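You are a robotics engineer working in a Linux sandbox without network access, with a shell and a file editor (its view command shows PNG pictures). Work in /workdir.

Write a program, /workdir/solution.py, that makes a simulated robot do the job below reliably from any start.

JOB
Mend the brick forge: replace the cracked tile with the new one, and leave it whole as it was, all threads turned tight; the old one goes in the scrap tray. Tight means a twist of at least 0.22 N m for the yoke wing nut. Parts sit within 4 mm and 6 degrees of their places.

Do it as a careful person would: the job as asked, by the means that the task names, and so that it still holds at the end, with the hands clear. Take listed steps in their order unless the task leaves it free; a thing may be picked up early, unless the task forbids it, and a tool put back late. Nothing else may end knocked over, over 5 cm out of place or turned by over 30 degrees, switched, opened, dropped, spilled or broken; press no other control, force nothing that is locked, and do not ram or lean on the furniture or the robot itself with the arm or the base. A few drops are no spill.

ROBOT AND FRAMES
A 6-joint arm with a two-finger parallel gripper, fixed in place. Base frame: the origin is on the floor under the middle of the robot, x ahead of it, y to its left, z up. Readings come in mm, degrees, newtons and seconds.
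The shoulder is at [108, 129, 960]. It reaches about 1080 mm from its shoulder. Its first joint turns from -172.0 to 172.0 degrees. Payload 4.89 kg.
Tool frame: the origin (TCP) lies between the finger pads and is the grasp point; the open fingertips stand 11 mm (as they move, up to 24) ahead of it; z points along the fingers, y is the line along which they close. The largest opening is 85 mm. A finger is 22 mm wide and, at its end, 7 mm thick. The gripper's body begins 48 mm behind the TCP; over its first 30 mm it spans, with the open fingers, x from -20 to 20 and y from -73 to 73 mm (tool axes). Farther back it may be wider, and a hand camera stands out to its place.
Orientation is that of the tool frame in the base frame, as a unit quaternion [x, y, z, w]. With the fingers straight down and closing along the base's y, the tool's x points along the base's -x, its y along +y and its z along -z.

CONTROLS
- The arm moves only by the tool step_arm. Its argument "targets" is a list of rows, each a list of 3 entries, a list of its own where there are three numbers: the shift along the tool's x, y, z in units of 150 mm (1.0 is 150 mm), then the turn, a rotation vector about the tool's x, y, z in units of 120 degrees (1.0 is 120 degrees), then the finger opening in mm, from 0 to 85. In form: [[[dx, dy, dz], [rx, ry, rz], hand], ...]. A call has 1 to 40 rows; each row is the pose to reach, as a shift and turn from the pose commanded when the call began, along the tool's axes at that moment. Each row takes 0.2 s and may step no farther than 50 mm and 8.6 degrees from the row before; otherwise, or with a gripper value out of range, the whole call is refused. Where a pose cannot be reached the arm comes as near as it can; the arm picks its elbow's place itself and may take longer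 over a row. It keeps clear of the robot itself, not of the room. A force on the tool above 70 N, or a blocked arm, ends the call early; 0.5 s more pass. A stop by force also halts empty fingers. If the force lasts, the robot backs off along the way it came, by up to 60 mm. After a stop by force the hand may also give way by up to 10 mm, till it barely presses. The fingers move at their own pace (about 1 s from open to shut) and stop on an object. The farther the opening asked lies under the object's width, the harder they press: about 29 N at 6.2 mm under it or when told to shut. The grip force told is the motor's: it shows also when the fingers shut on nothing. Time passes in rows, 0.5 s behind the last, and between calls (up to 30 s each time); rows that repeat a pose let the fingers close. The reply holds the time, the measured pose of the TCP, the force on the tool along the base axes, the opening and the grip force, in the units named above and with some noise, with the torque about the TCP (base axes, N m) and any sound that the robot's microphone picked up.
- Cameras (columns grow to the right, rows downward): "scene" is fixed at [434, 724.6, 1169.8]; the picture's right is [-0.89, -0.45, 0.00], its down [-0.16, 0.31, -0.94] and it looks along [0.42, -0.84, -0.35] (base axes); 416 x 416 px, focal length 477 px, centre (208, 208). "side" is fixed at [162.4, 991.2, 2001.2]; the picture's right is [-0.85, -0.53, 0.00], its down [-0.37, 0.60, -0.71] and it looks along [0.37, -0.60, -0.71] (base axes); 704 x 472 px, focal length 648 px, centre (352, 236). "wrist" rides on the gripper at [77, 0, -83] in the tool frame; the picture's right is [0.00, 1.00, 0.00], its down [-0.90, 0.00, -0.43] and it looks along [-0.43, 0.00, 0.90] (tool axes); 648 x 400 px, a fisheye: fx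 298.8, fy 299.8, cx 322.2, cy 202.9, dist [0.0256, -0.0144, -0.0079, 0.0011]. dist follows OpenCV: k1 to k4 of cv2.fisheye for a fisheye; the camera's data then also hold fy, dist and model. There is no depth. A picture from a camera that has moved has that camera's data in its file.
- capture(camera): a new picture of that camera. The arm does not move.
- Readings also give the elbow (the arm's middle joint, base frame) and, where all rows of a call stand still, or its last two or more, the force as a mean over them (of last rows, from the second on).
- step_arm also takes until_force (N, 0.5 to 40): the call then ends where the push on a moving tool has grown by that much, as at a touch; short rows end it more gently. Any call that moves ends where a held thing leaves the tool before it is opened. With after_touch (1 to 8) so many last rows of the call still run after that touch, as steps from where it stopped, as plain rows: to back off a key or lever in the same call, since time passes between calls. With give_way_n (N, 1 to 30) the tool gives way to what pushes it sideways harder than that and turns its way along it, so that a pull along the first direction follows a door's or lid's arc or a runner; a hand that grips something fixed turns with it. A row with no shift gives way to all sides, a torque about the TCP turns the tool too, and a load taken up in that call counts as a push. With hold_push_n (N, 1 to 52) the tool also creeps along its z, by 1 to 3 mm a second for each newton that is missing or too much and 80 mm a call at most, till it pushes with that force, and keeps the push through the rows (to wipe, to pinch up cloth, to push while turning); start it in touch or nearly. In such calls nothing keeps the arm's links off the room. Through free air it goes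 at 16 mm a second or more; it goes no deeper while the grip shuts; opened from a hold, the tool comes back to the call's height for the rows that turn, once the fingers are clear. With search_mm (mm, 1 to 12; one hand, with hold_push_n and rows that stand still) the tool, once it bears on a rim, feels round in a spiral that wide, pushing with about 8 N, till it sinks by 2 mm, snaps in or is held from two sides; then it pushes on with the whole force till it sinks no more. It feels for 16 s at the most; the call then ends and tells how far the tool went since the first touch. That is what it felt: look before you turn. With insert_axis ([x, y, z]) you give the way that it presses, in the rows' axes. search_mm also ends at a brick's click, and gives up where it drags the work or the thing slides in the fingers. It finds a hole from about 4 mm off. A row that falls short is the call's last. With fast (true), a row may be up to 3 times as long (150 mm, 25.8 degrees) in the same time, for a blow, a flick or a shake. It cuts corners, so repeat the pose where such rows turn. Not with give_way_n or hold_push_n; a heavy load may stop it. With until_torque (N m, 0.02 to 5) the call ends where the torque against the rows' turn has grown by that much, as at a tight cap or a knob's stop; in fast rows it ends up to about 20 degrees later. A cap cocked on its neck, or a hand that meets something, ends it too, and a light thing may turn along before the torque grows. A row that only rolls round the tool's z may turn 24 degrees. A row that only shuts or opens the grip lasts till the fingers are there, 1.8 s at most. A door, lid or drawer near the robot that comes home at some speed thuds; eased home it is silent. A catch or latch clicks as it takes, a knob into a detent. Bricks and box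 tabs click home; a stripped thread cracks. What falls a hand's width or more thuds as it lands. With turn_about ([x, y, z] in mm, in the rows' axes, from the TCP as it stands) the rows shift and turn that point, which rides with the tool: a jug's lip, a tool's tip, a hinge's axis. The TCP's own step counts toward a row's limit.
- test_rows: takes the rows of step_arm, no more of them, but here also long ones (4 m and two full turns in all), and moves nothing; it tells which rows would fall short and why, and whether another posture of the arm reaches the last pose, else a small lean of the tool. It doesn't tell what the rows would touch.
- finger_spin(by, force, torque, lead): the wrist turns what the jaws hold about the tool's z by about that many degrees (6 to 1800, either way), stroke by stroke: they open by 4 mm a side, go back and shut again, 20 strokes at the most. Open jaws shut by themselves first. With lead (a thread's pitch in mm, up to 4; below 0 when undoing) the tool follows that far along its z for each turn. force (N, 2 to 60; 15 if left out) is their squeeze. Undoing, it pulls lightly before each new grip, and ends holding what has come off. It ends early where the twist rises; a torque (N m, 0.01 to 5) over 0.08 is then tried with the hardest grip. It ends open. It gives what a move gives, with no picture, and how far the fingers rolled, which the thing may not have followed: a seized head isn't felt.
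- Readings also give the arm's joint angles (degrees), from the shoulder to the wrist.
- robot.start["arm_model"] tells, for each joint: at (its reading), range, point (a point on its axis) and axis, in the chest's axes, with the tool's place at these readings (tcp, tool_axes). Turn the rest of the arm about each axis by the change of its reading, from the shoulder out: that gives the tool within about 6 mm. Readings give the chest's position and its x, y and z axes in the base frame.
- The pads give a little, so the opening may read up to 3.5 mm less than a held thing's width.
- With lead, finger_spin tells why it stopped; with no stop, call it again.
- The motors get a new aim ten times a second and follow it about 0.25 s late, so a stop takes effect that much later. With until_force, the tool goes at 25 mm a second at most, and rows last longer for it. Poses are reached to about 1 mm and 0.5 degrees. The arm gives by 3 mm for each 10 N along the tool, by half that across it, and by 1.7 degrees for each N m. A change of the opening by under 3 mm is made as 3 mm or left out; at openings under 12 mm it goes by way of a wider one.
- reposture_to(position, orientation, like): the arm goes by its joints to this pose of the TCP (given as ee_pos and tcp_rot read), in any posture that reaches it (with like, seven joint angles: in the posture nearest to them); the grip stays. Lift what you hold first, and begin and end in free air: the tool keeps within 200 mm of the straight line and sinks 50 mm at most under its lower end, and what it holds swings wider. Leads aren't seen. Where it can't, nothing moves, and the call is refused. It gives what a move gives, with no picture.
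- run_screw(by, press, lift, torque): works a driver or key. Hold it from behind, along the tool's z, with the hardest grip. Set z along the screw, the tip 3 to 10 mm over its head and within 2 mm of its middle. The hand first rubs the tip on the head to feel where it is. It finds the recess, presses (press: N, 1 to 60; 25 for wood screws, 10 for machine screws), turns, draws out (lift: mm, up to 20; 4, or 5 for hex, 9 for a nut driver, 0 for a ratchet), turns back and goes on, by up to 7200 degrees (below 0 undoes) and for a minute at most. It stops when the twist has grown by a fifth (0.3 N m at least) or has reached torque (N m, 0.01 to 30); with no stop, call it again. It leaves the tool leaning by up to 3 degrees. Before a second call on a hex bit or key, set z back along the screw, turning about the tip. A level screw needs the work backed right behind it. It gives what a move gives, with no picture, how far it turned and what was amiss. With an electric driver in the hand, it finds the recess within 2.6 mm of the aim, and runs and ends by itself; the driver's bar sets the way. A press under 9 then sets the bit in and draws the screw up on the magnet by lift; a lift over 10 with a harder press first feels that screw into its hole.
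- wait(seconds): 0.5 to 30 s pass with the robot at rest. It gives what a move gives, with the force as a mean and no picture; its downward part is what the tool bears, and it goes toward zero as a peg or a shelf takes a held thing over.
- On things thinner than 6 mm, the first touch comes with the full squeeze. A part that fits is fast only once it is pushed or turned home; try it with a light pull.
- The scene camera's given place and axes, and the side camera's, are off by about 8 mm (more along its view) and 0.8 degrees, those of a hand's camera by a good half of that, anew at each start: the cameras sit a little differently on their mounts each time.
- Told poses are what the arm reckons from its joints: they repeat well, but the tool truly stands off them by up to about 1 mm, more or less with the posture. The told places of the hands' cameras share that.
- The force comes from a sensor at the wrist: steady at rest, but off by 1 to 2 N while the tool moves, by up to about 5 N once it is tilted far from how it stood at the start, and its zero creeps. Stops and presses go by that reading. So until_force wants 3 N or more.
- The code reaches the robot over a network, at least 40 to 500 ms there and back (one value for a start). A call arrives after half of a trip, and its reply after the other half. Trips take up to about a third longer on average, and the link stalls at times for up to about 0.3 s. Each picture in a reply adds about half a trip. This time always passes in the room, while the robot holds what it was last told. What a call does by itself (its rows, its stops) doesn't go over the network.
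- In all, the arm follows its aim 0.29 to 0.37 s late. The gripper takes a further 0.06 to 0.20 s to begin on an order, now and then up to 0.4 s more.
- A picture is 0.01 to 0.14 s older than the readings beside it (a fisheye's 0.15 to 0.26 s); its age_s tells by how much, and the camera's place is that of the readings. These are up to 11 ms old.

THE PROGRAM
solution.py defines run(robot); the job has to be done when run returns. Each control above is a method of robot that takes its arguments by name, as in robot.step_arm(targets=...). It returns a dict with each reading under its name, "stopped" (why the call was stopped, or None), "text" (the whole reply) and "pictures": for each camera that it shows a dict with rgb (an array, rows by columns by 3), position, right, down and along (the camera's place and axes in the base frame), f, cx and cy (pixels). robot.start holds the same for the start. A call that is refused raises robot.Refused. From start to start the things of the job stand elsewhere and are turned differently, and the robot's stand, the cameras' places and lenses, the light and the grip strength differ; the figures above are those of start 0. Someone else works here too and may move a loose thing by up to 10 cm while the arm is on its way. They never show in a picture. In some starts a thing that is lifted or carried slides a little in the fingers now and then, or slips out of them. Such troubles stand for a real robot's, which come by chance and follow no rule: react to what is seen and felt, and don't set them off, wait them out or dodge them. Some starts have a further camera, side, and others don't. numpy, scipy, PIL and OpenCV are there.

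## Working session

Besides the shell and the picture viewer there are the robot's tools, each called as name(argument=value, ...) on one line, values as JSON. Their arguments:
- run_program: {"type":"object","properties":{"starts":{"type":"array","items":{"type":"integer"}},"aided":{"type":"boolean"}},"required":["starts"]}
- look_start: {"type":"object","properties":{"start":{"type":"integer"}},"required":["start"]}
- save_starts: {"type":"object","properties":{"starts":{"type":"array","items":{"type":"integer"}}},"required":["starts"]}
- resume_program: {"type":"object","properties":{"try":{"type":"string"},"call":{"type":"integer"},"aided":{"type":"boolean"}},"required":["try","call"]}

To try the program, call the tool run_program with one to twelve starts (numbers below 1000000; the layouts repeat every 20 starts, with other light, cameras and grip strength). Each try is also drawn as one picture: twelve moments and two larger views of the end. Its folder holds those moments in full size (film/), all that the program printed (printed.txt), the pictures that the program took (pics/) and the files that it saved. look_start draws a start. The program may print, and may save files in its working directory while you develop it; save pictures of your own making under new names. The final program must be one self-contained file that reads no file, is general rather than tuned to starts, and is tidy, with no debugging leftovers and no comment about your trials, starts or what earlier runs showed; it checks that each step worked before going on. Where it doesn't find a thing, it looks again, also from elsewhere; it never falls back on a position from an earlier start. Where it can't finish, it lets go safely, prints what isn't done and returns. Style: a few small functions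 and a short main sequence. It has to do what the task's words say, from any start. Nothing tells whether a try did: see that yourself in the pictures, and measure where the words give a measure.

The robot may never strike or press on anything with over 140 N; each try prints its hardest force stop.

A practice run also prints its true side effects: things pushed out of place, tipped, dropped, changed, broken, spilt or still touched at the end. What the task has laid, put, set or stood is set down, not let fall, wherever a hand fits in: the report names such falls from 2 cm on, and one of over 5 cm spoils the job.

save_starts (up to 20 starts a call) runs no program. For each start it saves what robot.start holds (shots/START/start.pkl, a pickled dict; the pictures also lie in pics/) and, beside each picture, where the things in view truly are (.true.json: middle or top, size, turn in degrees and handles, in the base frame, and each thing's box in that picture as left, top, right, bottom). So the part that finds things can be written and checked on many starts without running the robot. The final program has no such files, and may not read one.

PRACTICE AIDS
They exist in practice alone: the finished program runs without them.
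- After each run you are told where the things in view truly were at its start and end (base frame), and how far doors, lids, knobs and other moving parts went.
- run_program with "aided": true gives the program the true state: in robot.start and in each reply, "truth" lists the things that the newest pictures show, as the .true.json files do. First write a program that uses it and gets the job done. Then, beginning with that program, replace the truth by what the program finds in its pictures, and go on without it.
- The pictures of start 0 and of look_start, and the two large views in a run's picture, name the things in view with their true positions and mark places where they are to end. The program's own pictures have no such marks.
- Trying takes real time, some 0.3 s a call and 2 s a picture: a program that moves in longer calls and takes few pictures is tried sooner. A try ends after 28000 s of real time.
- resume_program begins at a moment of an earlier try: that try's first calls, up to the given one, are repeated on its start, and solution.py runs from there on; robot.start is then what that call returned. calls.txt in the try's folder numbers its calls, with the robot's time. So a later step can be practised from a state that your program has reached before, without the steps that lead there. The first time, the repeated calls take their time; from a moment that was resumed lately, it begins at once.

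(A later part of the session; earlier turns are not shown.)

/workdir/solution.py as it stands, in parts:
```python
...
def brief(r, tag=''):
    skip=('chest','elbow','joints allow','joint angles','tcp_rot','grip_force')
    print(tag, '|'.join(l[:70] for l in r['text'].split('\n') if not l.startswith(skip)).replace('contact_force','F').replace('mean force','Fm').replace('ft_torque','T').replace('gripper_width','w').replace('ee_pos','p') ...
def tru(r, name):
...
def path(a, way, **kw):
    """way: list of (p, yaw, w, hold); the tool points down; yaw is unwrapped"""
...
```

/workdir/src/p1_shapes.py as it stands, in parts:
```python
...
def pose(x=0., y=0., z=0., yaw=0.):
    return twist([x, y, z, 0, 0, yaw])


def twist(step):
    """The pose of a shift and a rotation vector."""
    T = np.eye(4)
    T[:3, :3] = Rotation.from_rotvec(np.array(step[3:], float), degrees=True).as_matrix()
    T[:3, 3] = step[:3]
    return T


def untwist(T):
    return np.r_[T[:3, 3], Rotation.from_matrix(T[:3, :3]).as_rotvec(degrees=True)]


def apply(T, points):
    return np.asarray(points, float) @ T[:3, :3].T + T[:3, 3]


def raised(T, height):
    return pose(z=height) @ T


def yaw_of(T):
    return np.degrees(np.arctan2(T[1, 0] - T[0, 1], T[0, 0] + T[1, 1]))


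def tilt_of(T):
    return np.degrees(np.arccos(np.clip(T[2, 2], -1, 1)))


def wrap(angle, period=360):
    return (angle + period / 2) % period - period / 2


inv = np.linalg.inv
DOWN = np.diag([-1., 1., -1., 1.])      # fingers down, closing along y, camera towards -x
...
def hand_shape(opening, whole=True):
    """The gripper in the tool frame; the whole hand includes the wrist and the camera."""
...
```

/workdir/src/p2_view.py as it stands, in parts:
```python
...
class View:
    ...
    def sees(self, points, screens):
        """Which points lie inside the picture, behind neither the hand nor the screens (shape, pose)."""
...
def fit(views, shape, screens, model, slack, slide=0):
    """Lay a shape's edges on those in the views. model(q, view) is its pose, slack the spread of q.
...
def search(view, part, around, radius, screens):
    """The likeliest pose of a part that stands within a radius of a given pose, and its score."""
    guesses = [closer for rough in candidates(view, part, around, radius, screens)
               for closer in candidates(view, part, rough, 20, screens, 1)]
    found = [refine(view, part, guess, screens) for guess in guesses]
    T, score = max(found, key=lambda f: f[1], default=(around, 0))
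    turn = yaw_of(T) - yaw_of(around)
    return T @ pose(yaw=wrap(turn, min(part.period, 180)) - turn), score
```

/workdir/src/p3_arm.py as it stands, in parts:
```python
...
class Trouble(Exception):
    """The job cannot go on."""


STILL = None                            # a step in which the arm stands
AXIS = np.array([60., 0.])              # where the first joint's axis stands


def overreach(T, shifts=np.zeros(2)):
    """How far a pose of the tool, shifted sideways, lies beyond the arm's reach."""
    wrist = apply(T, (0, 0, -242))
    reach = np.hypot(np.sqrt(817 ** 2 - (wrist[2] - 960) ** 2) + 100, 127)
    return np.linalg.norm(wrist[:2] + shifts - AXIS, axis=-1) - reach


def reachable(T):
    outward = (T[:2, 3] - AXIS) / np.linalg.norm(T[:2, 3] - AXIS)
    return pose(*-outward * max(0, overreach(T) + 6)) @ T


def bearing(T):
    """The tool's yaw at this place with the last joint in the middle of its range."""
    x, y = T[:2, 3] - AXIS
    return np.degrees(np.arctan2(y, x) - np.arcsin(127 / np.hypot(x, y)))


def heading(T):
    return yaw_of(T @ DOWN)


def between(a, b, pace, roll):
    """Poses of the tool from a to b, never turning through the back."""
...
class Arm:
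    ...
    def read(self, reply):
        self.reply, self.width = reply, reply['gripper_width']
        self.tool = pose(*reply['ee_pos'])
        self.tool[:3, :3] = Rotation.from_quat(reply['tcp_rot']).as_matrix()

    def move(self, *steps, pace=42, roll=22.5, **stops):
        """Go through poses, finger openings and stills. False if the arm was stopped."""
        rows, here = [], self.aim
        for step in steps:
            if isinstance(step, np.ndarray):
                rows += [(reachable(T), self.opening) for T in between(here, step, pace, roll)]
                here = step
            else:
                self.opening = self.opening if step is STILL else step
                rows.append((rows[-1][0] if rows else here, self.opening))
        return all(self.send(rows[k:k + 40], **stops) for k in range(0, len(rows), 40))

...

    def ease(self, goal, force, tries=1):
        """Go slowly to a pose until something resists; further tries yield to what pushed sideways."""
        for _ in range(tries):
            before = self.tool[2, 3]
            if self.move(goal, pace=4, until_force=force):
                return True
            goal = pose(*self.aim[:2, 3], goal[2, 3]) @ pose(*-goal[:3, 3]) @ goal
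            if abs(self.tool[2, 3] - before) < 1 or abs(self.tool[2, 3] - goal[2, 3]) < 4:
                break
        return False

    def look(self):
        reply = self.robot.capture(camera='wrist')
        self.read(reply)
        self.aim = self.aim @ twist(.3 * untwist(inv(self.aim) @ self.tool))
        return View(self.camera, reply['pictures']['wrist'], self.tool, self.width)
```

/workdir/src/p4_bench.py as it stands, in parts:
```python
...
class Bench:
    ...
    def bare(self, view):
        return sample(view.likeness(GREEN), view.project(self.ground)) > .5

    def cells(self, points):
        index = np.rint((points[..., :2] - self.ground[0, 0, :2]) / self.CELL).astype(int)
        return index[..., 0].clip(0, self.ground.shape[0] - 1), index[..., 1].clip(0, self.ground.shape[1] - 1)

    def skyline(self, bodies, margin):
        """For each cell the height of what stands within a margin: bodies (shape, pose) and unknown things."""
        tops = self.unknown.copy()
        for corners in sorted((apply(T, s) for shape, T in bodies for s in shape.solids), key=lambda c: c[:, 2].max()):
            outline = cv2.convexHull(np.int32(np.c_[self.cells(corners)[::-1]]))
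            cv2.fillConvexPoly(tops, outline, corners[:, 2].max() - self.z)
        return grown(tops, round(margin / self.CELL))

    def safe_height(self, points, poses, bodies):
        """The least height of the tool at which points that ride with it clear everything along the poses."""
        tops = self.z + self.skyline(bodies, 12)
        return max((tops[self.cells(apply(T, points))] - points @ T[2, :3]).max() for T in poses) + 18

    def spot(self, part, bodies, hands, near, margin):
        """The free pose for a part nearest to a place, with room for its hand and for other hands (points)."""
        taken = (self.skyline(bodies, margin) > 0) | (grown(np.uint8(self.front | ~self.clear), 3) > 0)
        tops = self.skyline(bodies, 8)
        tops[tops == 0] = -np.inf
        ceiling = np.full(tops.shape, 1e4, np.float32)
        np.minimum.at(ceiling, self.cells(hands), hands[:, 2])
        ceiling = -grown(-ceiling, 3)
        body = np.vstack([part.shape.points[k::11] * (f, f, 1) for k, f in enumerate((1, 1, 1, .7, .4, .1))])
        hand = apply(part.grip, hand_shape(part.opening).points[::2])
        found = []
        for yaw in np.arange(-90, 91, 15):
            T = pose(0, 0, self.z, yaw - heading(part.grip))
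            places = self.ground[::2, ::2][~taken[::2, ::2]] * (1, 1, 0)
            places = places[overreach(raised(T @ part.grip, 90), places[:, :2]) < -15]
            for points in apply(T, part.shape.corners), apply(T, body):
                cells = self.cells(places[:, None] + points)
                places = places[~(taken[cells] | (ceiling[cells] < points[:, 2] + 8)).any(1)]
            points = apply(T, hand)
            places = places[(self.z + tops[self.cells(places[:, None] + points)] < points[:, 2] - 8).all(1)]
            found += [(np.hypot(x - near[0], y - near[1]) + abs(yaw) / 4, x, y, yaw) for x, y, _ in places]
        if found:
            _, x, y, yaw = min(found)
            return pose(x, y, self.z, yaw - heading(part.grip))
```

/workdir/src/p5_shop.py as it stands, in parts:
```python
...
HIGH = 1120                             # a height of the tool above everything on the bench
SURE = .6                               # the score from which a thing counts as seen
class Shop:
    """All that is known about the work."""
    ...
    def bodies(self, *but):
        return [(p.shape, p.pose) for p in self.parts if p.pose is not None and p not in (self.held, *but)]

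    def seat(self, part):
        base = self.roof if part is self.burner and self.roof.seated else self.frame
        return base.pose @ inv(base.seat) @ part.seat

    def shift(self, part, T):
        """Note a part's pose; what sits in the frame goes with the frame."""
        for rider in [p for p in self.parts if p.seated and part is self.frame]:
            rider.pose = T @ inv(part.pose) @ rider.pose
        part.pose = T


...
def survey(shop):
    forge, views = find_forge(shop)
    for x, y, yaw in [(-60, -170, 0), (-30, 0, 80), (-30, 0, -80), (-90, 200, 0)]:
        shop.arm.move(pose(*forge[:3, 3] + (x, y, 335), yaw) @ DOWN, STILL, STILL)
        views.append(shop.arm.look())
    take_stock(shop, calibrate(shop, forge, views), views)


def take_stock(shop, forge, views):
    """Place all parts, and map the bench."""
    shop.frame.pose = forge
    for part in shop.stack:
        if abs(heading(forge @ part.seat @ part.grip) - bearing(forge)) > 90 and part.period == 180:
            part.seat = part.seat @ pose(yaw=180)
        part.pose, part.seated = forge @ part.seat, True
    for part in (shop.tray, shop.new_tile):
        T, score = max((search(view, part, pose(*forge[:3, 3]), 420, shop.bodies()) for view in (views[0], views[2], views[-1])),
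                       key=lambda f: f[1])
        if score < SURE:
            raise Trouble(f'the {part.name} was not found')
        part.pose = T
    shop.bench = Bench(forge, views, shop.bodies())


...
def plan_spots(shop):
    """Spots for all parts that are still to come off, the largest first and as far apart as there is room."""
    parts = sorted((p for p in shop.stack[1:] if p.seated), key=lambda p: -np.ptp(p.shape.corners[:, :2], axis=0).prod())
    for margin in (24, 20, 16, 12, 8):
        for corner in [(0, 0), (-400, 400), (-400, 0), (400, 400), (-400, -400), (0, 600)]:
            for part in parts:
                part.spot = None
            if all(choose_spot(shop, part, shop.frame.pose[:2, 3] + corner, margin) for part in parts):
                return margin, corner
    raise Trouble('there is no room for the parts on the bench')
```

View /tmp/a.png

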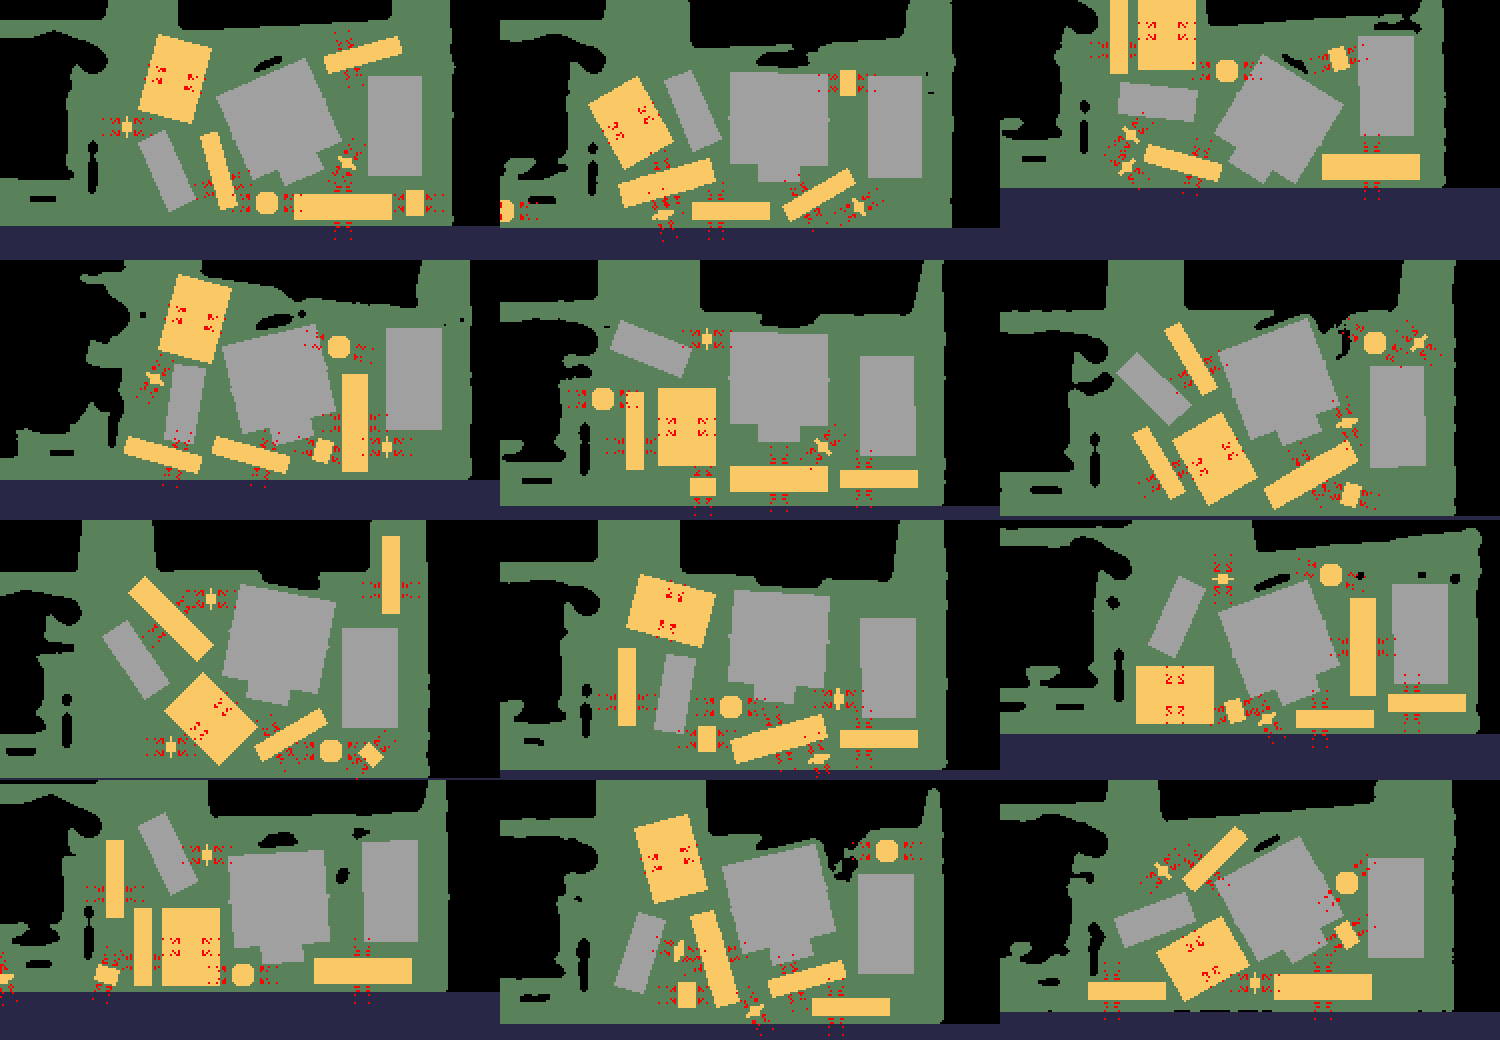

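```bash
cd /workdir; python3 - <<'EOF'
s=open('src/p3_arm.py').read()
a=s.index('def reachable'); b=s.index('def bearing')
s=s[:a]+'''def reachable(T):
    """The same place, with the tool leaning outward as far as the arm needs to reach it."""
    x, y = (T[:2, 3] - AXIS) / np.linalg.norm(T[:2, 3] - AXIS)
    lean = np.degrees(np.arcsin(np.clip((overreach(T) + 6) / 242, 0, .5)))
    return twist([*T[:3, 3], y * lean, -x * lean, 0]) @ pose(*-T[:3, 3]) @ T


'''+s[b:]
s=s.replace('''    """The job cannot go on."""
''','''    """The job cannot go on."""


class Setback(Trouble):
    """A step went wrong and may be tried again."""
''')
s=s.replace('''                rows += [(reachable(T), self.opening) for T in between(here, step, pace, roll)]
                here = step
''','''                rows += [(T, self.opening) for T in between(here, reachable(step), pace, roll)]
                here = rows[-1][0]
''').replace("rows.append((rows[-1][0] if rows else here, self.opening))","rows.append((here, self.opening))")
a=s.index('    def ease'); b=s.index('    def look')
s=s[:a]+s[b:]
open('src/p3_arm.py','w').write(s)

s=open('src/p2_view.py').read()
s=s.replace('''    found = [refine(view, part, guess, screens) for guess in guesses]
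''','''    twins = [T[:3, 3] for shape, T in screens if shape.height == part.shape.height]
    found = [refine(view, part, guess, screens) for guess in guesses
             if all(np.linalg.norm(guess[:3, 3] - twin) > 15 for twin in twins)]
''')
open('src/p2_view.py','w').write(s)

s=open('src/p1_shapes.py').read()
s=s.replace('''def wrap(''','''def level(T, z=None):
    return pose(*T[:2, 3], T[2, 3] if z is None else z, yaw_of(T))


def gap(a, b):
    return np.linalg.norm(a[:2, 3] - b[:2, 3])


def wrap(''')
open('src/p1_shapes.py','w').write(s)

s=open('src/p4_bench.py').read()
s=s.replace('''        tops = self.skyline(bodies, 8)
''','''        taken |= np.linalg.norm(self.ground - self.ground.mean((0, 1)), axis=2) > 470
        tops = self.skyline(bodies, 8)
''')
s=s.replace('''    def cells(self''','''    def vacant(self, view, shape, T, screens):
        """Whether a view shows nothing but bench where a shape is to stand."""
        seen = shape.shadow(apply(inv(T), self.ground)) & view.sees(self.ground, [(view.hand, view.tool), *screens])
        return (seen & ~self.bare(view)).sum() < 8 + .15 * seen.sum()

    def cells(self''')
s=s.replace("shape.shadow(apply(inv(T), self.ground))","(self.skyline([(shape, T)], 4) > 0) & self.clear")
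open('src/p4_bench.py','w').write(s)

s=open('src/p5_shop.py').read()
s=s.replace('''    def seat(self''','''    def screens(self, *but):
        """What may stand between the camera and a part."""
        held = [(self.held.shape, self.arm.tool @ self.hold)] if self.held not in (None, *but) else []
        return self.bodies(self.tray, *but) + held

    def seat(self''')
s=s.replace("parts = sorted((p for p in shop.stack[1:] if p.seated), key=lambda p: -np.ptp(p.shape.corners[:, :2], axis=0).prod())",
 "parts = [p for p in (shop.new_tile, *shop.stack[1:]) if p is shop.held or p.seated and shop.old_tile.seated]\n    parts.sort(key=lambda p: -np.ptp(p.shape.corners[:, :2], axis=0).prod())")
s=s.replace("return margin, corner","return")
open('src/p5_shop.py','w').write(s)
EOF
cat > src/p6_job.py <<'EOF'


# ---------------------------------------------------------------- getting about and looking

def above_all(shop, T, path):
    """A pose of the tool, raised so far that the hand and its load clear everything along a path."""
    points = hand_shape(round(shop.arm.width)).points
    if shop.held:
        points = np.vstack([points, apply(shop.hold, shop.held.shape.points)])
    return reachable(raised(T, max(0, shop.bench.safe_height(points, path, shop.bodies()) - T[2, 3])))


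def travel(shop, goal):
    """Go up, across and down to a pose."""
    ends = shop.arm.aim, goal
    for _ in range(2):
        ends = [above_all(shop, T, [ends[0], *between(*ends, 8, 8)]) for T in ends]
    arrived = shop.arm.move(ends[0], STILL, ends[1], STILL, goal, STILL, STILL)
    check_grip(shop, arrived)
    if not arrived:
        raise Setback('the arm was stopped on its way')


def viewpoint(part):
    """A pose of the tool from which the camera sees a part well."""
    facing = pose(z=part.shape.height + 110, yaw=0 if part.grip is None else heading(part.grip))
    return level(part.pose) @ facing @ pose(25) @ DOWN


def follow_frame(shop, view):
    T, score = refine(view, shop.frame, shop.frame.pose, shop.screens(shop.frame))
    if score > SURE:
        shop.shift(shop.frame, level(T, shop.bench.z))
    return score > SURE


def sight(shop, part, place):
    """Look for a part from a place: where it was last, else round there and on the bench below."""
    travel(shop, above_all(shop, place, [place]))
    view, screens = shop.arm.look(), shop.screens(part)
    found = [refine(view, part, part.pose, screens)]
    if found[0][1] < CLEAR:
        found += [search(view, part, level(part.pose, z), 130, screens) for z in {part.pose[2, 3], shop.bench.z}]
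    T, score = max(found, key=lambda f: f[1])
    if score > SURE:
        if part.seated and gap(T, part.pose) > 6 and abs(T[2, 3] - part.pose[2, 3]) < 3:
            shop.shift(shop.frame, level(T @ inv(part.pose) @ shop.frame.pose, shop.bench.z))
        if part.seated:
            follow_frame(shop, view)
        shop.shift(part, T)
        part.seated = part.grip is not None and gap(T, shop.seat(part)) < 10
    return score > SURE


def locate(shop, part):
    """Note where a part is, looking from higher up and from the sides if it is not where it was."""
    for aside in [(0, 0, 0), (0, 0, 110), (0, 110, 90), (0, -110, 90), (-110, 0, 90)]:
        before = part.pose
        if sight(shop, part, pose(*aside) @ viewpoint(part)):
            if not any(aside) and gap(before, part.pose) < 20 or sight(shop, part, viewpoint(part)):
                return
    raise Trouble(f'the {part.name} was not found')


# ---------------------------------------------------------------- taking and setting down

def check_grip(shop, arrived=True):
    """Make sure that the fingers still hold their part."""
    part, arm = shop.held, shop.arm
    if part and not arrived:
        arm.move(STILL, STILL, STILL)
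    if part and not -5 < arm.width - part.width < 3:
        shop.held, last = None, arm.tool @ shop.hold
        if gap(last, part.pose) > 30:
            part.pose, part.seated = level(last, shop.bench.z), False
        raise Setback(f'the {part.name} is not in the fingers')


def close_on(shop, part, grasp):
    """Lower the open fingers round a part and shut them."""
    arm = shop.arm
    if not arm.move(grasp, STILL, pace=5, until_force=8):
        arm.move(raised(arm.aim, 30))
        raise Setback(f'the fingers met something on their way to the {part.name}')
    x, _, z, _, pitch, _ = untwist(inv(arm.tool) @ part.pose @ part.grip)
    shop.held, shop.hold = part, twist([x, 0, z, 0, pitch, 0]) @ inv(part.grip)
    arm.move(0, STILL)
    check_grip(shop)


def fetch(shop, part):
    """Find a part, grip it and lift it free."""
    arm = shop.arm
    locate(shop, part)
    if part.seated and part in shop.nuts:
        unscrew(shop, part)
    else:
        part.spot = part.spot if part.seated else level(part.pose)
        arm.move(part.opening)
        travel(shop, raised(part.pose @ part.grip, 36))
        close_on(shop, part, part.pose @ part.grip)
    free = arm.move(raised(arm.aim, part.entry * part.seated + 8), STILL, pace=5, until_force=18)
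    check_grip(shop, free)
    if not free:
        lower(shop, part.pose)
        let_go(shop)
        raise Setback(f'the {part.name} sticks')
    part.seated = False


def hover(shop, goal, height):
    """Hold the part above a goal and see how it lies in the fingers. Returns the view and a score."""
    part = shop.held
    travel(shop, raised(goal, height) @ inv(shop.hold))
    view, slack = shop.arm.look(), np.array([4, .5, 4, 1, 4, 15 if part in shop.nuts else 1])
    for slide in (24, 6):
        q, score = fit([view], part.shape, shop.screens(part), lambda q, _: view.tool @ twist(q) @ shop.hold, slack, slide)
        if score > SURE:
            shop.hold = twist(q) @ shop.hold
    return view, score


def lower(shop, goal, height=None):
    """Lower the held part to a pose until it bears, yielding to chamfers. Returns the height still missing."""
    arm, target = shop.arm, goal @ inv(shop.hold)
    if height:
        arm.move(raised(target, height), STILL, pace=20)
    while True:
        before = arm.tool[2, 3]
        check_grip(shop, arm.move(raised(target, -10), pace=4, until_force=6))
        missing = arm.tool[2, 3] - target[2, 3]
        if missing < 1.5 or before - arm.tool[2, 3] < 1:
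            return missing
        target = pose(*(arm.tool - target)[:2, 3]) @ target


def let_go(shop):
    part, shop.held = shop.held, None
    part.pose = level(shop.arm.tool @ shop.hold)
    shop.arm.move(part.opening, STILL)
    shop.arm.move(raised(shop.arm.aim, 36), pace=12)


def stand(shop, part):
    """Set the held part down on its spot; True if it bore there."""
    if abs(lower(shop, part.spot, 90)) > 8:
        shop.arm.move(raised(part.spot, 90) @ inv(shop.hold))
        return False
    let_go(shop)
    part.pose = level(part.pose, part.spot[2, 3])
    locate(shop, part)
    return True


def park(shop, part):
    """Stand the held part on the bench; if its spot is taken, look what has been moved and choose anew."""
    for attempt in range(3):
        view, _ = hover(shop, part.spot, 90)
        if (attempt or shop.bench.vacant(view, part.shape, part.spot, shop.screens())) and stand(shop, part):
            return
        for other in shop.parts:
            if other is not part and other is not shop.frame and not other.seated:
                locate(shop, other)
        plan_spots(shop)
    raise Trouble(f'the {part.name} could not be set down')


def scrap(shop, part):
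    """Lay the held part in the tray."""
    for _ in range(3):
        part.spot = raised(shop.tray.pose, 4)
        view, _ = hover(shop, part.spot, 90)
        T, score = refine(view, shop.tray, shop.tray.pose, shop.screens())
        if score > SURE and gap(T, part.spot) < 6 and stand(shop, part):
            if gap(part.pose, shop.tray.pose) > 25:
                raise Setback(f'the {part.name} lies beside the tray')
            return
        locate(shop, shop.tray)
    raise Trouble(f'the {part.name} could not be laid in the tray')


# ---------------------------------------------------------------- building up

def insert(shop, part):
    """Lower the held part into its place in the forge, seeking round it if it catches."""
    depth = THREAD if part in shop.nuts else 0
    for nudge in [(0, 0), (0, 1.2), (0, -1.2), (1.2, 0), (-1.2, 0)]:
        view, score = hover(shop, shop.seat(part), part.entry + 12)
        if score < SURE or tilt_of(shop.hold @ part.grip) > 12:
            raise Setback(f'the {part.name} lies askew in the fingers')
        if not follow_frame(shop, view):
            locate(shop, shop.frame)
            continue
        goal = shop.seat(part) @ pose(*nudge, depth)
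        missing = lower(shop, goal, part.entry - depth + 6)
        if missing > 6 and part in (*shop.nuts, shop.burner):
            shop.arm.move(*[STILL] * 5, hold_push_n=8, search_mm=4)
            missing = (shop.arm.tool @ shop.hold)[2, 3] - goal[2, 3]
        if missing < 3:
            return
        shop.arm.move(raised(shop.arm.aim, part.entry + 12 - missing - depth), STILL, pace=8)
    raise Setback(f'the {part.name} does not go in')


def install(shop, part):
    """Put the held part in its place and check that it sits there."""
    insert(shop, part)
    if part in shop.nuts:
        screw_down(shop, part)
    let_go(shop)
    part.pose, part.seated = level(part.pose, shop.seat(part)[2, 3]), True
    locate(shop, part)
    seat = shop.seat(part)
    turn = 0 if part in (*shop.nuts, shop.burner) else wrap(yaw_of(part.pose) - yaw_of(seat))
    if not part.seated or gap(part.pose, seat) > 2.5 or abs(turn) > 3:
        raise Setback(f'the {part.name} does not sit in its place')


# ---------------------------------------------------------------- wing nuts

THREAD, HALF_PITCH = 8, .625            # how far a nut is screwed on; how far half a turn takes it
TIGHT = .42                             # N m, well above what the job asks


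def grip_nut(shop, nut, yaw, height):
    """Grip a nut on its rod with the tool at a yaw, the nut being a height above its seat."""
    place = np.r_[nut.pose[:2, 3], shop.seat(nut)[2, 3] + height]
    grasp = pose(*place + nut.grip[:3, 3], yaw) @ DOWN
    if shop.held:
        shop.held, over = None, pose(*grasp[:2, 3], grasp[2, 3] + 26, heading(shop.arm.aim)) @ DOWN
        shop.arm.move(nut.opening, over, STILL, raised(grasp, 26), STILL)
    else:
        shop.arm.move(nut.opening)
        travel(shop, raised(grasp, 26))
    nut.pose = grasp @ inv(nut.grip)
    close_on(shop, nut, grasp)


def turn_to(shop, yaw, **stops):
    """Roll the tool on the spot to a yaw. False if the twist stopped it."""
    return shop.arm.move(shop.arm.aim @ pose(yaw=heading(shop.arm.aim) - yaw), STILL, **stops)


def unscrew(shop, nut):
    """Undo a nut by half turns until a light pull lifts it."""
    end = bearing(nut.pose) + 90
    yaw, height = end - 120 + wrap(heading(nut.pose @ nut.grip) - end + 120, 180), 0
    for _ in range(20):
        grip_nut(shop, nut, yaw, min(height + .3, THREAD))
        check_grip(shop, turn_to(shop, end))
        yaw, height = end - 180, height + HALF_PITCH * (end - yaw) / 180
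        if height > THREAD - 1 and shop.arm.move(raised(shop.arm.aim, 5), STILL, pace=2.5, until_force=6):
            return
    raise Trouble(f'the {nut.name} does not come off')


def screw_down(shop, nut):
    """Run the held nut down its rod by half turns, then tighten it in small steps."""
    arm, height = shop.arm, THREAD
    nut.pose, nut.seated = shop.seat(nut), True
    end = bearing(nut.pose) - 90
    for _ in range(20):
        height -= HALF_PITCH * (heading(arm.aim) - end) / 180
        if not turn_to(shop, end, until_torque=.25, roll=22.5 if height > 1.5 else 8):
            break
        grip_nut(shop, nut, end + 180, max(height - .3, 0))
    else:
        raise Setback(f'the {nut.name} does not take the thread')
    for _ in range(16):
        arm.move(arm.aim @ pose(yaw=4), STILL, STILL)
        check_grip(shop)
        if arm.reply['ft_torque'][2] > TIGHT and height < 2:
            return
    let_go(shop)
    raise Setback(f'the {nut.name} did not come tight')


# ---------------------------------------------------------------- the job

def recover(shop):
    """Get the hand empty and clear."""
    if shop.held and shop.held.seated:
        let_go(shop)
    elif shop.held:
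        (scrap if shop.held is shop.old_tile else park)(shop, shop.held)
    shop.arm.move(raised(shop.arm.aim, 30), pace=10)


def carry(shop, part, put):
    """Fetch a part and put it somewhere, with further tries after a setback."""
    for attempt in range(5):
        try:
            if attempt:
                recover(shop)
            fetch(shop, part)
            return put(shop, part)
        except Setback as setback:
            print(f'Trying again: {setback}.')
    raise Trouble(f'the {part.name} could not be moved')


def withdraw(shop):
    """Set down whatever the hand holds and raise it clear of the work."""
    try:
        recover(shop)
    except Trouble:
        if shop.held:
            lower(shop, level(shop.arm.tool @ shop.hold, shop.bench.z))
            let_go(shop)
    shop.arm.move(raised(shop.arm.aim, HIGH - shop.arm.aim[2, 3]), STILL, 85, pose(600, 0, HIGH) @ DOWN)


def run(robot):
    shop = Shop(robot)
    steps = [(part, park) for part in shop.stack[:0:-1]] + [(shop.old_tile, scrap)]
    steps += [(part, install) for part in (shop.new_tile, *shop.stack[1:])]
    try:
        survey(shop)
        plan_spots(shop)
        while steps:
            carry(shop, *steps[0])
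            del steps[0]
        print('The forge is mended.')
    except (Trouble, robot.Refused) as trouble:
        print(f'Stopped: {trouble}. Not done:', ', '.join(f'{put.__name__} the {part.name}' for part, put in steps))
    withdraw(shop)
EOF
sed -i 's/^SURE = .6 .*/SURE, CLEAR = .6, .85                   # the scores from which a thing counts as seen, and as beyond doubt/' src/p5_shop.py
cat > dev/debug_tail.py <<'EOF'


# ======== development only ========
import pickle as _pk, time as _time, traceback as _tb
_L = {'looks': [], 'calls': [], 'fits': []}
_S = {}
np.set_printoptions(precision=1, suppress=True, linewidth=200)
def _state(shop):
    return {'poses': {p.name: (p.pose, p.seated, p.spot, p.seat) for p in shop.parts}, 'held': shop.held and shop.held.name, 'hold': shop.hold,
            'mount': shop.arm.camera.mount, 'tint': shop.arm.camera.tint, 'aim': shop.arm.aim, 'opening': shop.arm.opening}
def _say(*a):
    print(f"[{_S['shop'].arm.reply['time']:.0f}s c{len(_L['calls'])} p{len(_L['looks'])}]", *a)
_look0, _send0, _init0 = Arm.look, Arm.send, Shop.__init__
def _init(self, robot):
    _init0(self, robot); _S['shop'] = self
def _look(self):
    v = _look0(self)
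    _L['calls'].append(('look',))
    _L['looks'].append(dict(tool=v.tool, width=self.width, truth=self.reply.get('truth'), call=len(_L['calls']), **_state(_S['shop'])))
    return v
def _send(self, rows, **stops):
    done = _send0(self, rows, **stops); r = self.reply
    _L['calls'].append(('move', len(rows), stops, rows[-1], self.tool, self.width, r['contact_force'], r['ft_torque'], r['stopped'], r['text'], r['time']))
    if (not done and not stops) or 'thud' in r['text'] or 'crack' in r['text'].replace('cracked tile', ''): _say('!!', r['stopped'], '|', r['text'][:260].replace('\n', ' '))
    return done
Arm.look, Arm.send, Shop.__init__ = _look, _send, _init
_refine0 = refine
def refine(view, part, guess, screens, *a, **k):
    T, s = _refine0(view, part, guess, screens, *a, **k)
    _L['fits'].append((len(_L['looks']), part.name, guess, T, s))
    return T, s
def _wrap(name, show):
    f = globals()[name]
    def g(*a, **k):
        n = len(_L['fits']); shop = a[0]; before = _state(shop)
        r = f(*a, **k)
        text = show(shop, a[1:], r, _L['fits'][n:], before)
        if text: _say(text)
        return r
    g.__name__ = name; globals()[name] = g
def _d(A, B): return untwist(inv(A) @ B)[[0, 1, 2, 5]]
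def _fits(fits): return ' '.join(f"{n.split()[-1]}:{s:.2f}" for _, n, _, _, s in fits)
def _show_sight(shop, a, r, fits, b):
    p = a[0]
    return f"see {p.name} {'' if r else 'NO '}{_fits(fits)} moved{_d(b['poses'][p.name][0], p.pose)}" + (f" seat{_d(shop.seat(p), p.pose)} frame{_d(b['poses']['frame'][0], shop.frame.pose)}" if p.seated else '')
_wrap('sight', _show_sight)
_wrap('hover', lambda shop, a, r, fits, b: f"hover {shop.held.name} {r[1]:.2f} hold{untwist(shop.hold @ shop.held.grip)}")
_wrap('follow_frame', lambda shop, a, r, fits, b: shop.held and f"  {_fits(fits)}{_d(b['poses']['frame'][0], shop.frame.pose)}")
_wrap('lower', lambda shop, a, r, fits, b: f"  lower {r:.1f} off{_d(a[0], shop.arm.tool @ shop.hold)} F{np.array(shop.arm.reply['contact_force'])}")
_wrap('survey', lambda shop, a, r, fits, b: f"survey forge {shop.frame.pose[:3, 3]} {yaw_of(shop.frame.pose):.1f} mount {shop.arm.camera.mount[:3, 3]} tile {shop.new_tile.pose[:2, 3]} tray {shop.tray.pose[:2, 3]}")
_wrap('unscrew', lambda shop, a, r, fits, b: f"unscrewed, w {shop.arm.width}")
_wrap('screw_down', lambda shop, a, r, fits, b: f"tight {shop.arm.reply['ft_torque']}")
_carry0 = carry
def carry(shop, part, put):
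    _L.setdefault('steps', []).append((len(_L['calls']), part.name, put.__name__, _state(shop)))
    _carry0(shop, part, put)
    if _S.get('stop') == (part.name, put.__name__): raise Trouble('test stop')
_run0 = run
def run(robot):
    try:
        _run0(robot)
    except Exception:
        print(_tb.format_exc()[-1500:])
    finally:
        b = _S['shop'].bench
        _L['bench'] = b and b.__dict__
        _pk.dump(_L, open('log.pkl', 'wb'))
EOF
cat > build.sh <<'EOF'
#!/bin/bash
# build.sh [clean]: join the sources into solution.py
cd /workdir; cat src/p[0-9]*.py > solution.py
[ "$1" = clean ] || cat dev/debug_tail.py >> solution.py
python3 -m py_compile solution.py && python3 -m pyflakes solution.py 2>/dev/null; wc -l solution.py
EOF
chmod +x build.sh; ./build.sh; cd dev; python3 t12.py 2 3 19 1 13
```

```text
1050 solution.py
2 None 1.5
3 None 1.2
19 None 1.1
1 None 0.5
13 None 1.1
```

run_program(starts=[0,4,7], aided=true)

```text
start 0: the program ran to its end; ended at 2 s after 2 calls; force stops 0; side effects: none; picture: runs/012_start0/film.png
truly, at the start (base frame, mm): brick forge frame middle [807.0, 39.0, 818.0], turned -67.0 degrees; new tile middle [720.0, 271.0, 750.0], turned -66.0 degrees; stepped wall brick middle [838.0, 10.0, 806.0], turned -67.0 degrees; stepped wall brick middle [807.0, 82.0, 806.0], turned 113.0 degrees; roof brick middle [823.0, 46.0, 876.0], turned -67.0 degrees; clamp yoke middle [823.0, 46.0, 879.0], turned -67.0 degrees; gas burner tube middle [823.0, 46.0, 935.0], turned -67.0 degrees; yoke wing nut middle [791.0, 120.0, 886.0], turned -67.0 degrees; yoke wing nut middle [854.0, -28.0, 886.0], turned -67.0 degrees; cracked tile middle [823.0, 46.0, 776.0], turned -67.0 degrees; scrap tray top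 [810.0, -185.0, 744.0], turned -90.0 degrees
truly, at the end (base frame, mm): brick forge frame middle [807.0, 39.0, 818.0], turned -67.0 degrees; new tile middle [720.0, 271.0, 750.0], turned -66.0 degrees; stepped wall brick middle [838.0, 10.0, 806.0], turned -67.0 degrees; stepped wall brick middle [807.0, 82.0, 806.0], turned 113.0 degrees; roof brick middle [823.0, 46.0, 876.0], turned -67.0 degrees; clamp yoke middle [823.0, 46.0, 879.0], turned -67.0 degrees; gas burner tube middle [823.0, 46.0, 935.0], turned -67.0 degrees; yoke wing nut middle [791.0, 120.0, 886.0], turned -67.0 degrees; yoke wing nut middle [854.0, -28.0, 886.0], turned -67.0 degrees; cracked tile middle [823.0, 46.0, 776.0], turned -67.0 degrees; scrap tray top [810.0, -185.0, 744.0], turned -90.0 degrees
Traceback (most recent call last):
  File "solution.py", line 1044, in run
    _run0(robot)
    ~~~~~^^^^^^^
  File "solution.py", line 975, in run
    survey(shop)
    ~~~~~~^^^^^^
  File "solution.py", line 1019, in g
    r = f(*a, **k)
  File "solution.py", line 615, in survey
    forge, views = find_forge(shop)
                   ~~~~~~~~~~^^^^^^
  File "solution.py", line 587, in find_forge
    rough, _, wide = sight_forge(shop, 660, y, 280)
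                     ~~~~~~~~~~~^^^^^^^^^^^^^^^^^^^
  File "solution.py", line 578, in sight_forge
    view = shop.arm.look()
  File "solution.py", line 1000, in _look
    v = _look0(self)
  File "solution.py", line 462, in look
    self.read(reply)
    ~~~~~~~~~^^^^^^^
  File "solution.py", line 433, in read
    self.reply, self.width = reply, reply['gripper_width']
                                    ~~~~~^^^^^^^^^^^^^^^^^
KeyError: 'gripper_width'

start 4: the program ran to its end; ended at 4 s after 2 calls; force stops 0; side effects: none; picture: runs/012_start4/film.png
truly, at the start (base frame, mm): brick forge frame middle [798.0, 31.0, 818.0], turned -90.0 degrees; new tile middle [876.0, 285.0, 750.0], turned -22.0 degrees; stepped wall brick middle [815.0, -8.0, 806.0], turned -90.0 degrees; stepped wall brick middle [815.0, 70.0, 806.0], turned 90.0 degrees; roof brick middle [815.0, 31.0, 876.0], turned -90.0 degrees; clamp yoke middle [815.0, 31.0, 879.0], turned -90.0 degrees; gas burner tube middle [815.0, 31.0, 935.0], turned -90.0 degrees; yoke wing nut middle [816.0, 111.0, 886.0], turned -90.0 degrees; yoke wing nut middle [815.0, -49.0, 886.0], turned -90.0 degrees; cracked tile middle [815.0, 31.0, 776.0], turned -90.0 degrees; scrap tray top [760.0, -185.0, 744.0], turned -90.0 degrees; coarse slip stone middle [615.0, 505.0, 746.0], turned 0.0 degrees; brass wire brush middle [674.0, 415.0, 746.0], turned -180.0 degrees
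truly, at the end (base frame, mm): brick forge frame middle [798.0, 31.0, 818.0], turned -90.0 degrees; new tile middle [876.0, 285.0, 750.0], turned -22.0 degrees; stepped wall brick middle [815.0, -8.0, 806.0], turned -90.0 degrees; stepped wall brick middle [815.0, 70.0, 806.0], turned 90.0 degrees; roof brick middle [815.0, 31.0, 876.0], turned -90.0 degrees; clamp yoke middle [815.0, 31.0, 879.0], turned -90.0 degrees; gas burner tube middle [815.0, 31.0, 935.0], turned -90.0 degrees; yoke wing nut middle [816.0, 111.0, 886.0], turned -90.0 degrees; yoke wing nut middle [815.0, -49.0, 886.0], turned -90.0 degrees; cracked tile middle [815.0, 31.0, 776.0], turned -90.0 degrees; scrap tray top [760.0, -185.0, 744.0], turned -90.0 degrees
Traceback (most recent call last):
  File "solution.py", line 1044, in run
    _run0(robot)
    ~~~~~^^^^^^^
  File "solution.py", line 975, in run
    survey(shop)
    ~~~~~~^^^^^^
  File "solution.py", line 1019, in g
    r = f(*a, **k)
  File "solution.py", line 615, in survey
    forge, views = find_forge(shop)
                   ~~~~~~~~~~^^^^^^
  File "solution.py", line 587, in find_forge
    rough, _, wide = sight_forge(shop, 660, y, 280)
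                     ~~~~~~~~~~~^^^^^^^^^^^^^^^^^^^
  File "solution.py", line 578, in sight_forge
    view = shop.arm.look()
  File "solution.py", line 1000, in _look
    v = _look0(self)
  File "solution.py", line 462, in look
    self.read(reply)
    ~~~~~~~~~^^^^^^^
  File "solution.py", line 433, in read
    self.reply, self.width = reply, reply['gripper_width']
                                    ~~~~~^^^^^^^^^^^^^^^^^
KeyError: 'gripper_width'

start 7: the program ran to its end; ended at 4 s after 2 calls; force stops 0; side effects: none; picture: runs/012_start7/film.png
truly, at the start (base frame, mm): brick forge frame middle [720.0, 1.0, 818.0], turned -101.0 degrees; new tile middle [697.0, 280.0, 750.0], turned -56.0 degrees; stepped wall brick middle [730.0, -41.0, 806.0], turned -101.0 degrees; stepped wall brick middle [745.0, 36.0, 806.0], turned 79.0 degrees; roof brick middle [738.0, -2.0, 876.0], turned -101.0 degrees; clamp yoke middle [738.0, -2.0, 879.0], turned -101.0 degrees; gas burner tube middle [737.0, -2.0, 935.0], turned -101.0 degrees; yoke wing nut middle [753.0, 76.0, 886.0], turned -101.0 degrees; yoke wing nut middle [723.0, -81.0, 886.0], turned -101.0 degrees; cracked tile middle [738.0, -2.0, 776.0], turned -101.0 degrees; scrap tray top [660.0, -185.0, 744.0], turned -90.0 degrees; brass wire brush middle [574.0, 415.0, 746.0], turned -180.0 degrees; fine bench stone middle [560.0, 505.0, 761.0], turned -90.0 degrees; coarse slip stone middle [515.0, 505.0, 746.0], turned 0.0 degrees; polishing paste pot middle [705.0, 415.0, 764.0], turned -90.0 degrees; honing oil bottle middle [790.0, 415.0, 790.0], turned -90.0 degrees
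truly, at the end (base frame, mm): brick forge frame middle [720.0, 1.0, 818.0], turned -101.0 degrees; new tile middle [697.0, 280.0, 750.0], turned -56.0 degrees; stepped wall brick middle [730.0, -41.0, 806.0], turned -101.0 degrees; stepped wall brick middle [745.0, 36.0, 806.0], turned 79.0 degrees; roof brick middle [738.0, -2.0, 876.0], turned -101.0 degrees; clamp yoke middle [738.0, -2.0, 879.0], turned -101.0 degrees; gas burner tube middle [737.0, -2.0, 935.0], turned -101.0 degrees; yoke wing nut middle [753.0, 76.0, 886.0], turned -101.0 degrees; yoke wing nut middle [723.0, -81.0, 886.0], turned -101.0 degrees; cracked tile middle [738.0, -2.0, 776.0], turned -101.0 degrees; scrap tray top [660.0, -185.0, 744.0], turned -90.0 degrees; brick forge leaflet middle [969.0, 30.0, 873.0], turned -90.0 degrees; scrap tray middle [660.0, -185.0, 755.0], turned -90.0 degrees
Traceback (most recent call last):
  File "solution.py", line 1044, in run
    _run0(robot)
    ~~~~~^^^^^^^
  File "solution.py", line 975, in run
    survey(shop)
    ~~~~~~^^^^^^
  File "solution.py", line 1019, in g
    r = f(*a, **k)
  File "solution.py", line 615, in survey
    forge, views = find_forge(shop)
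                   ~~~~~~~~~~^^^^^^
  File "solution.py", line 587, in find_forge
    rough, _, wide = sight_forge(shop, 660, y, 280)
                     ~~~~~~~~~~~^^^^^^^^^^^^^^^^^^^
  File "solution.py", line 578, in sight_forge
    view = shop.arm.look()
  File "solution.py", line 1000, in _look
    v = _look0(self)
  File "solution.py", line 462, in look
    self.read(reply)
    ~~~~~~~~~^^^^^^^
  File "solution.py", line 433, in read
    self.reply, self.width = reply, reply['gripper_width']
                                    ~~~~~^^^^^^^^^^^^^^^^^
KeyError: 'gripper_width'
```

```bash
cd /workdir; python3 - <<'EOF'
s=open('src/p3_arm.py').read()
s=s.replace('''        reply = self.robot.capture(camera='wrist')
        self.read(reply)
''','''        shot = self.robot.capture(camera='wrist')['pictures']['wrist']
''').replace("reply['pictures']['wrist'], self.tool, self.width)","shot, self.tool, self.width)")
open('src/p3_arm.py','w').write(s)
EOF
./build.sh
```

```text
1049 solution.py
```

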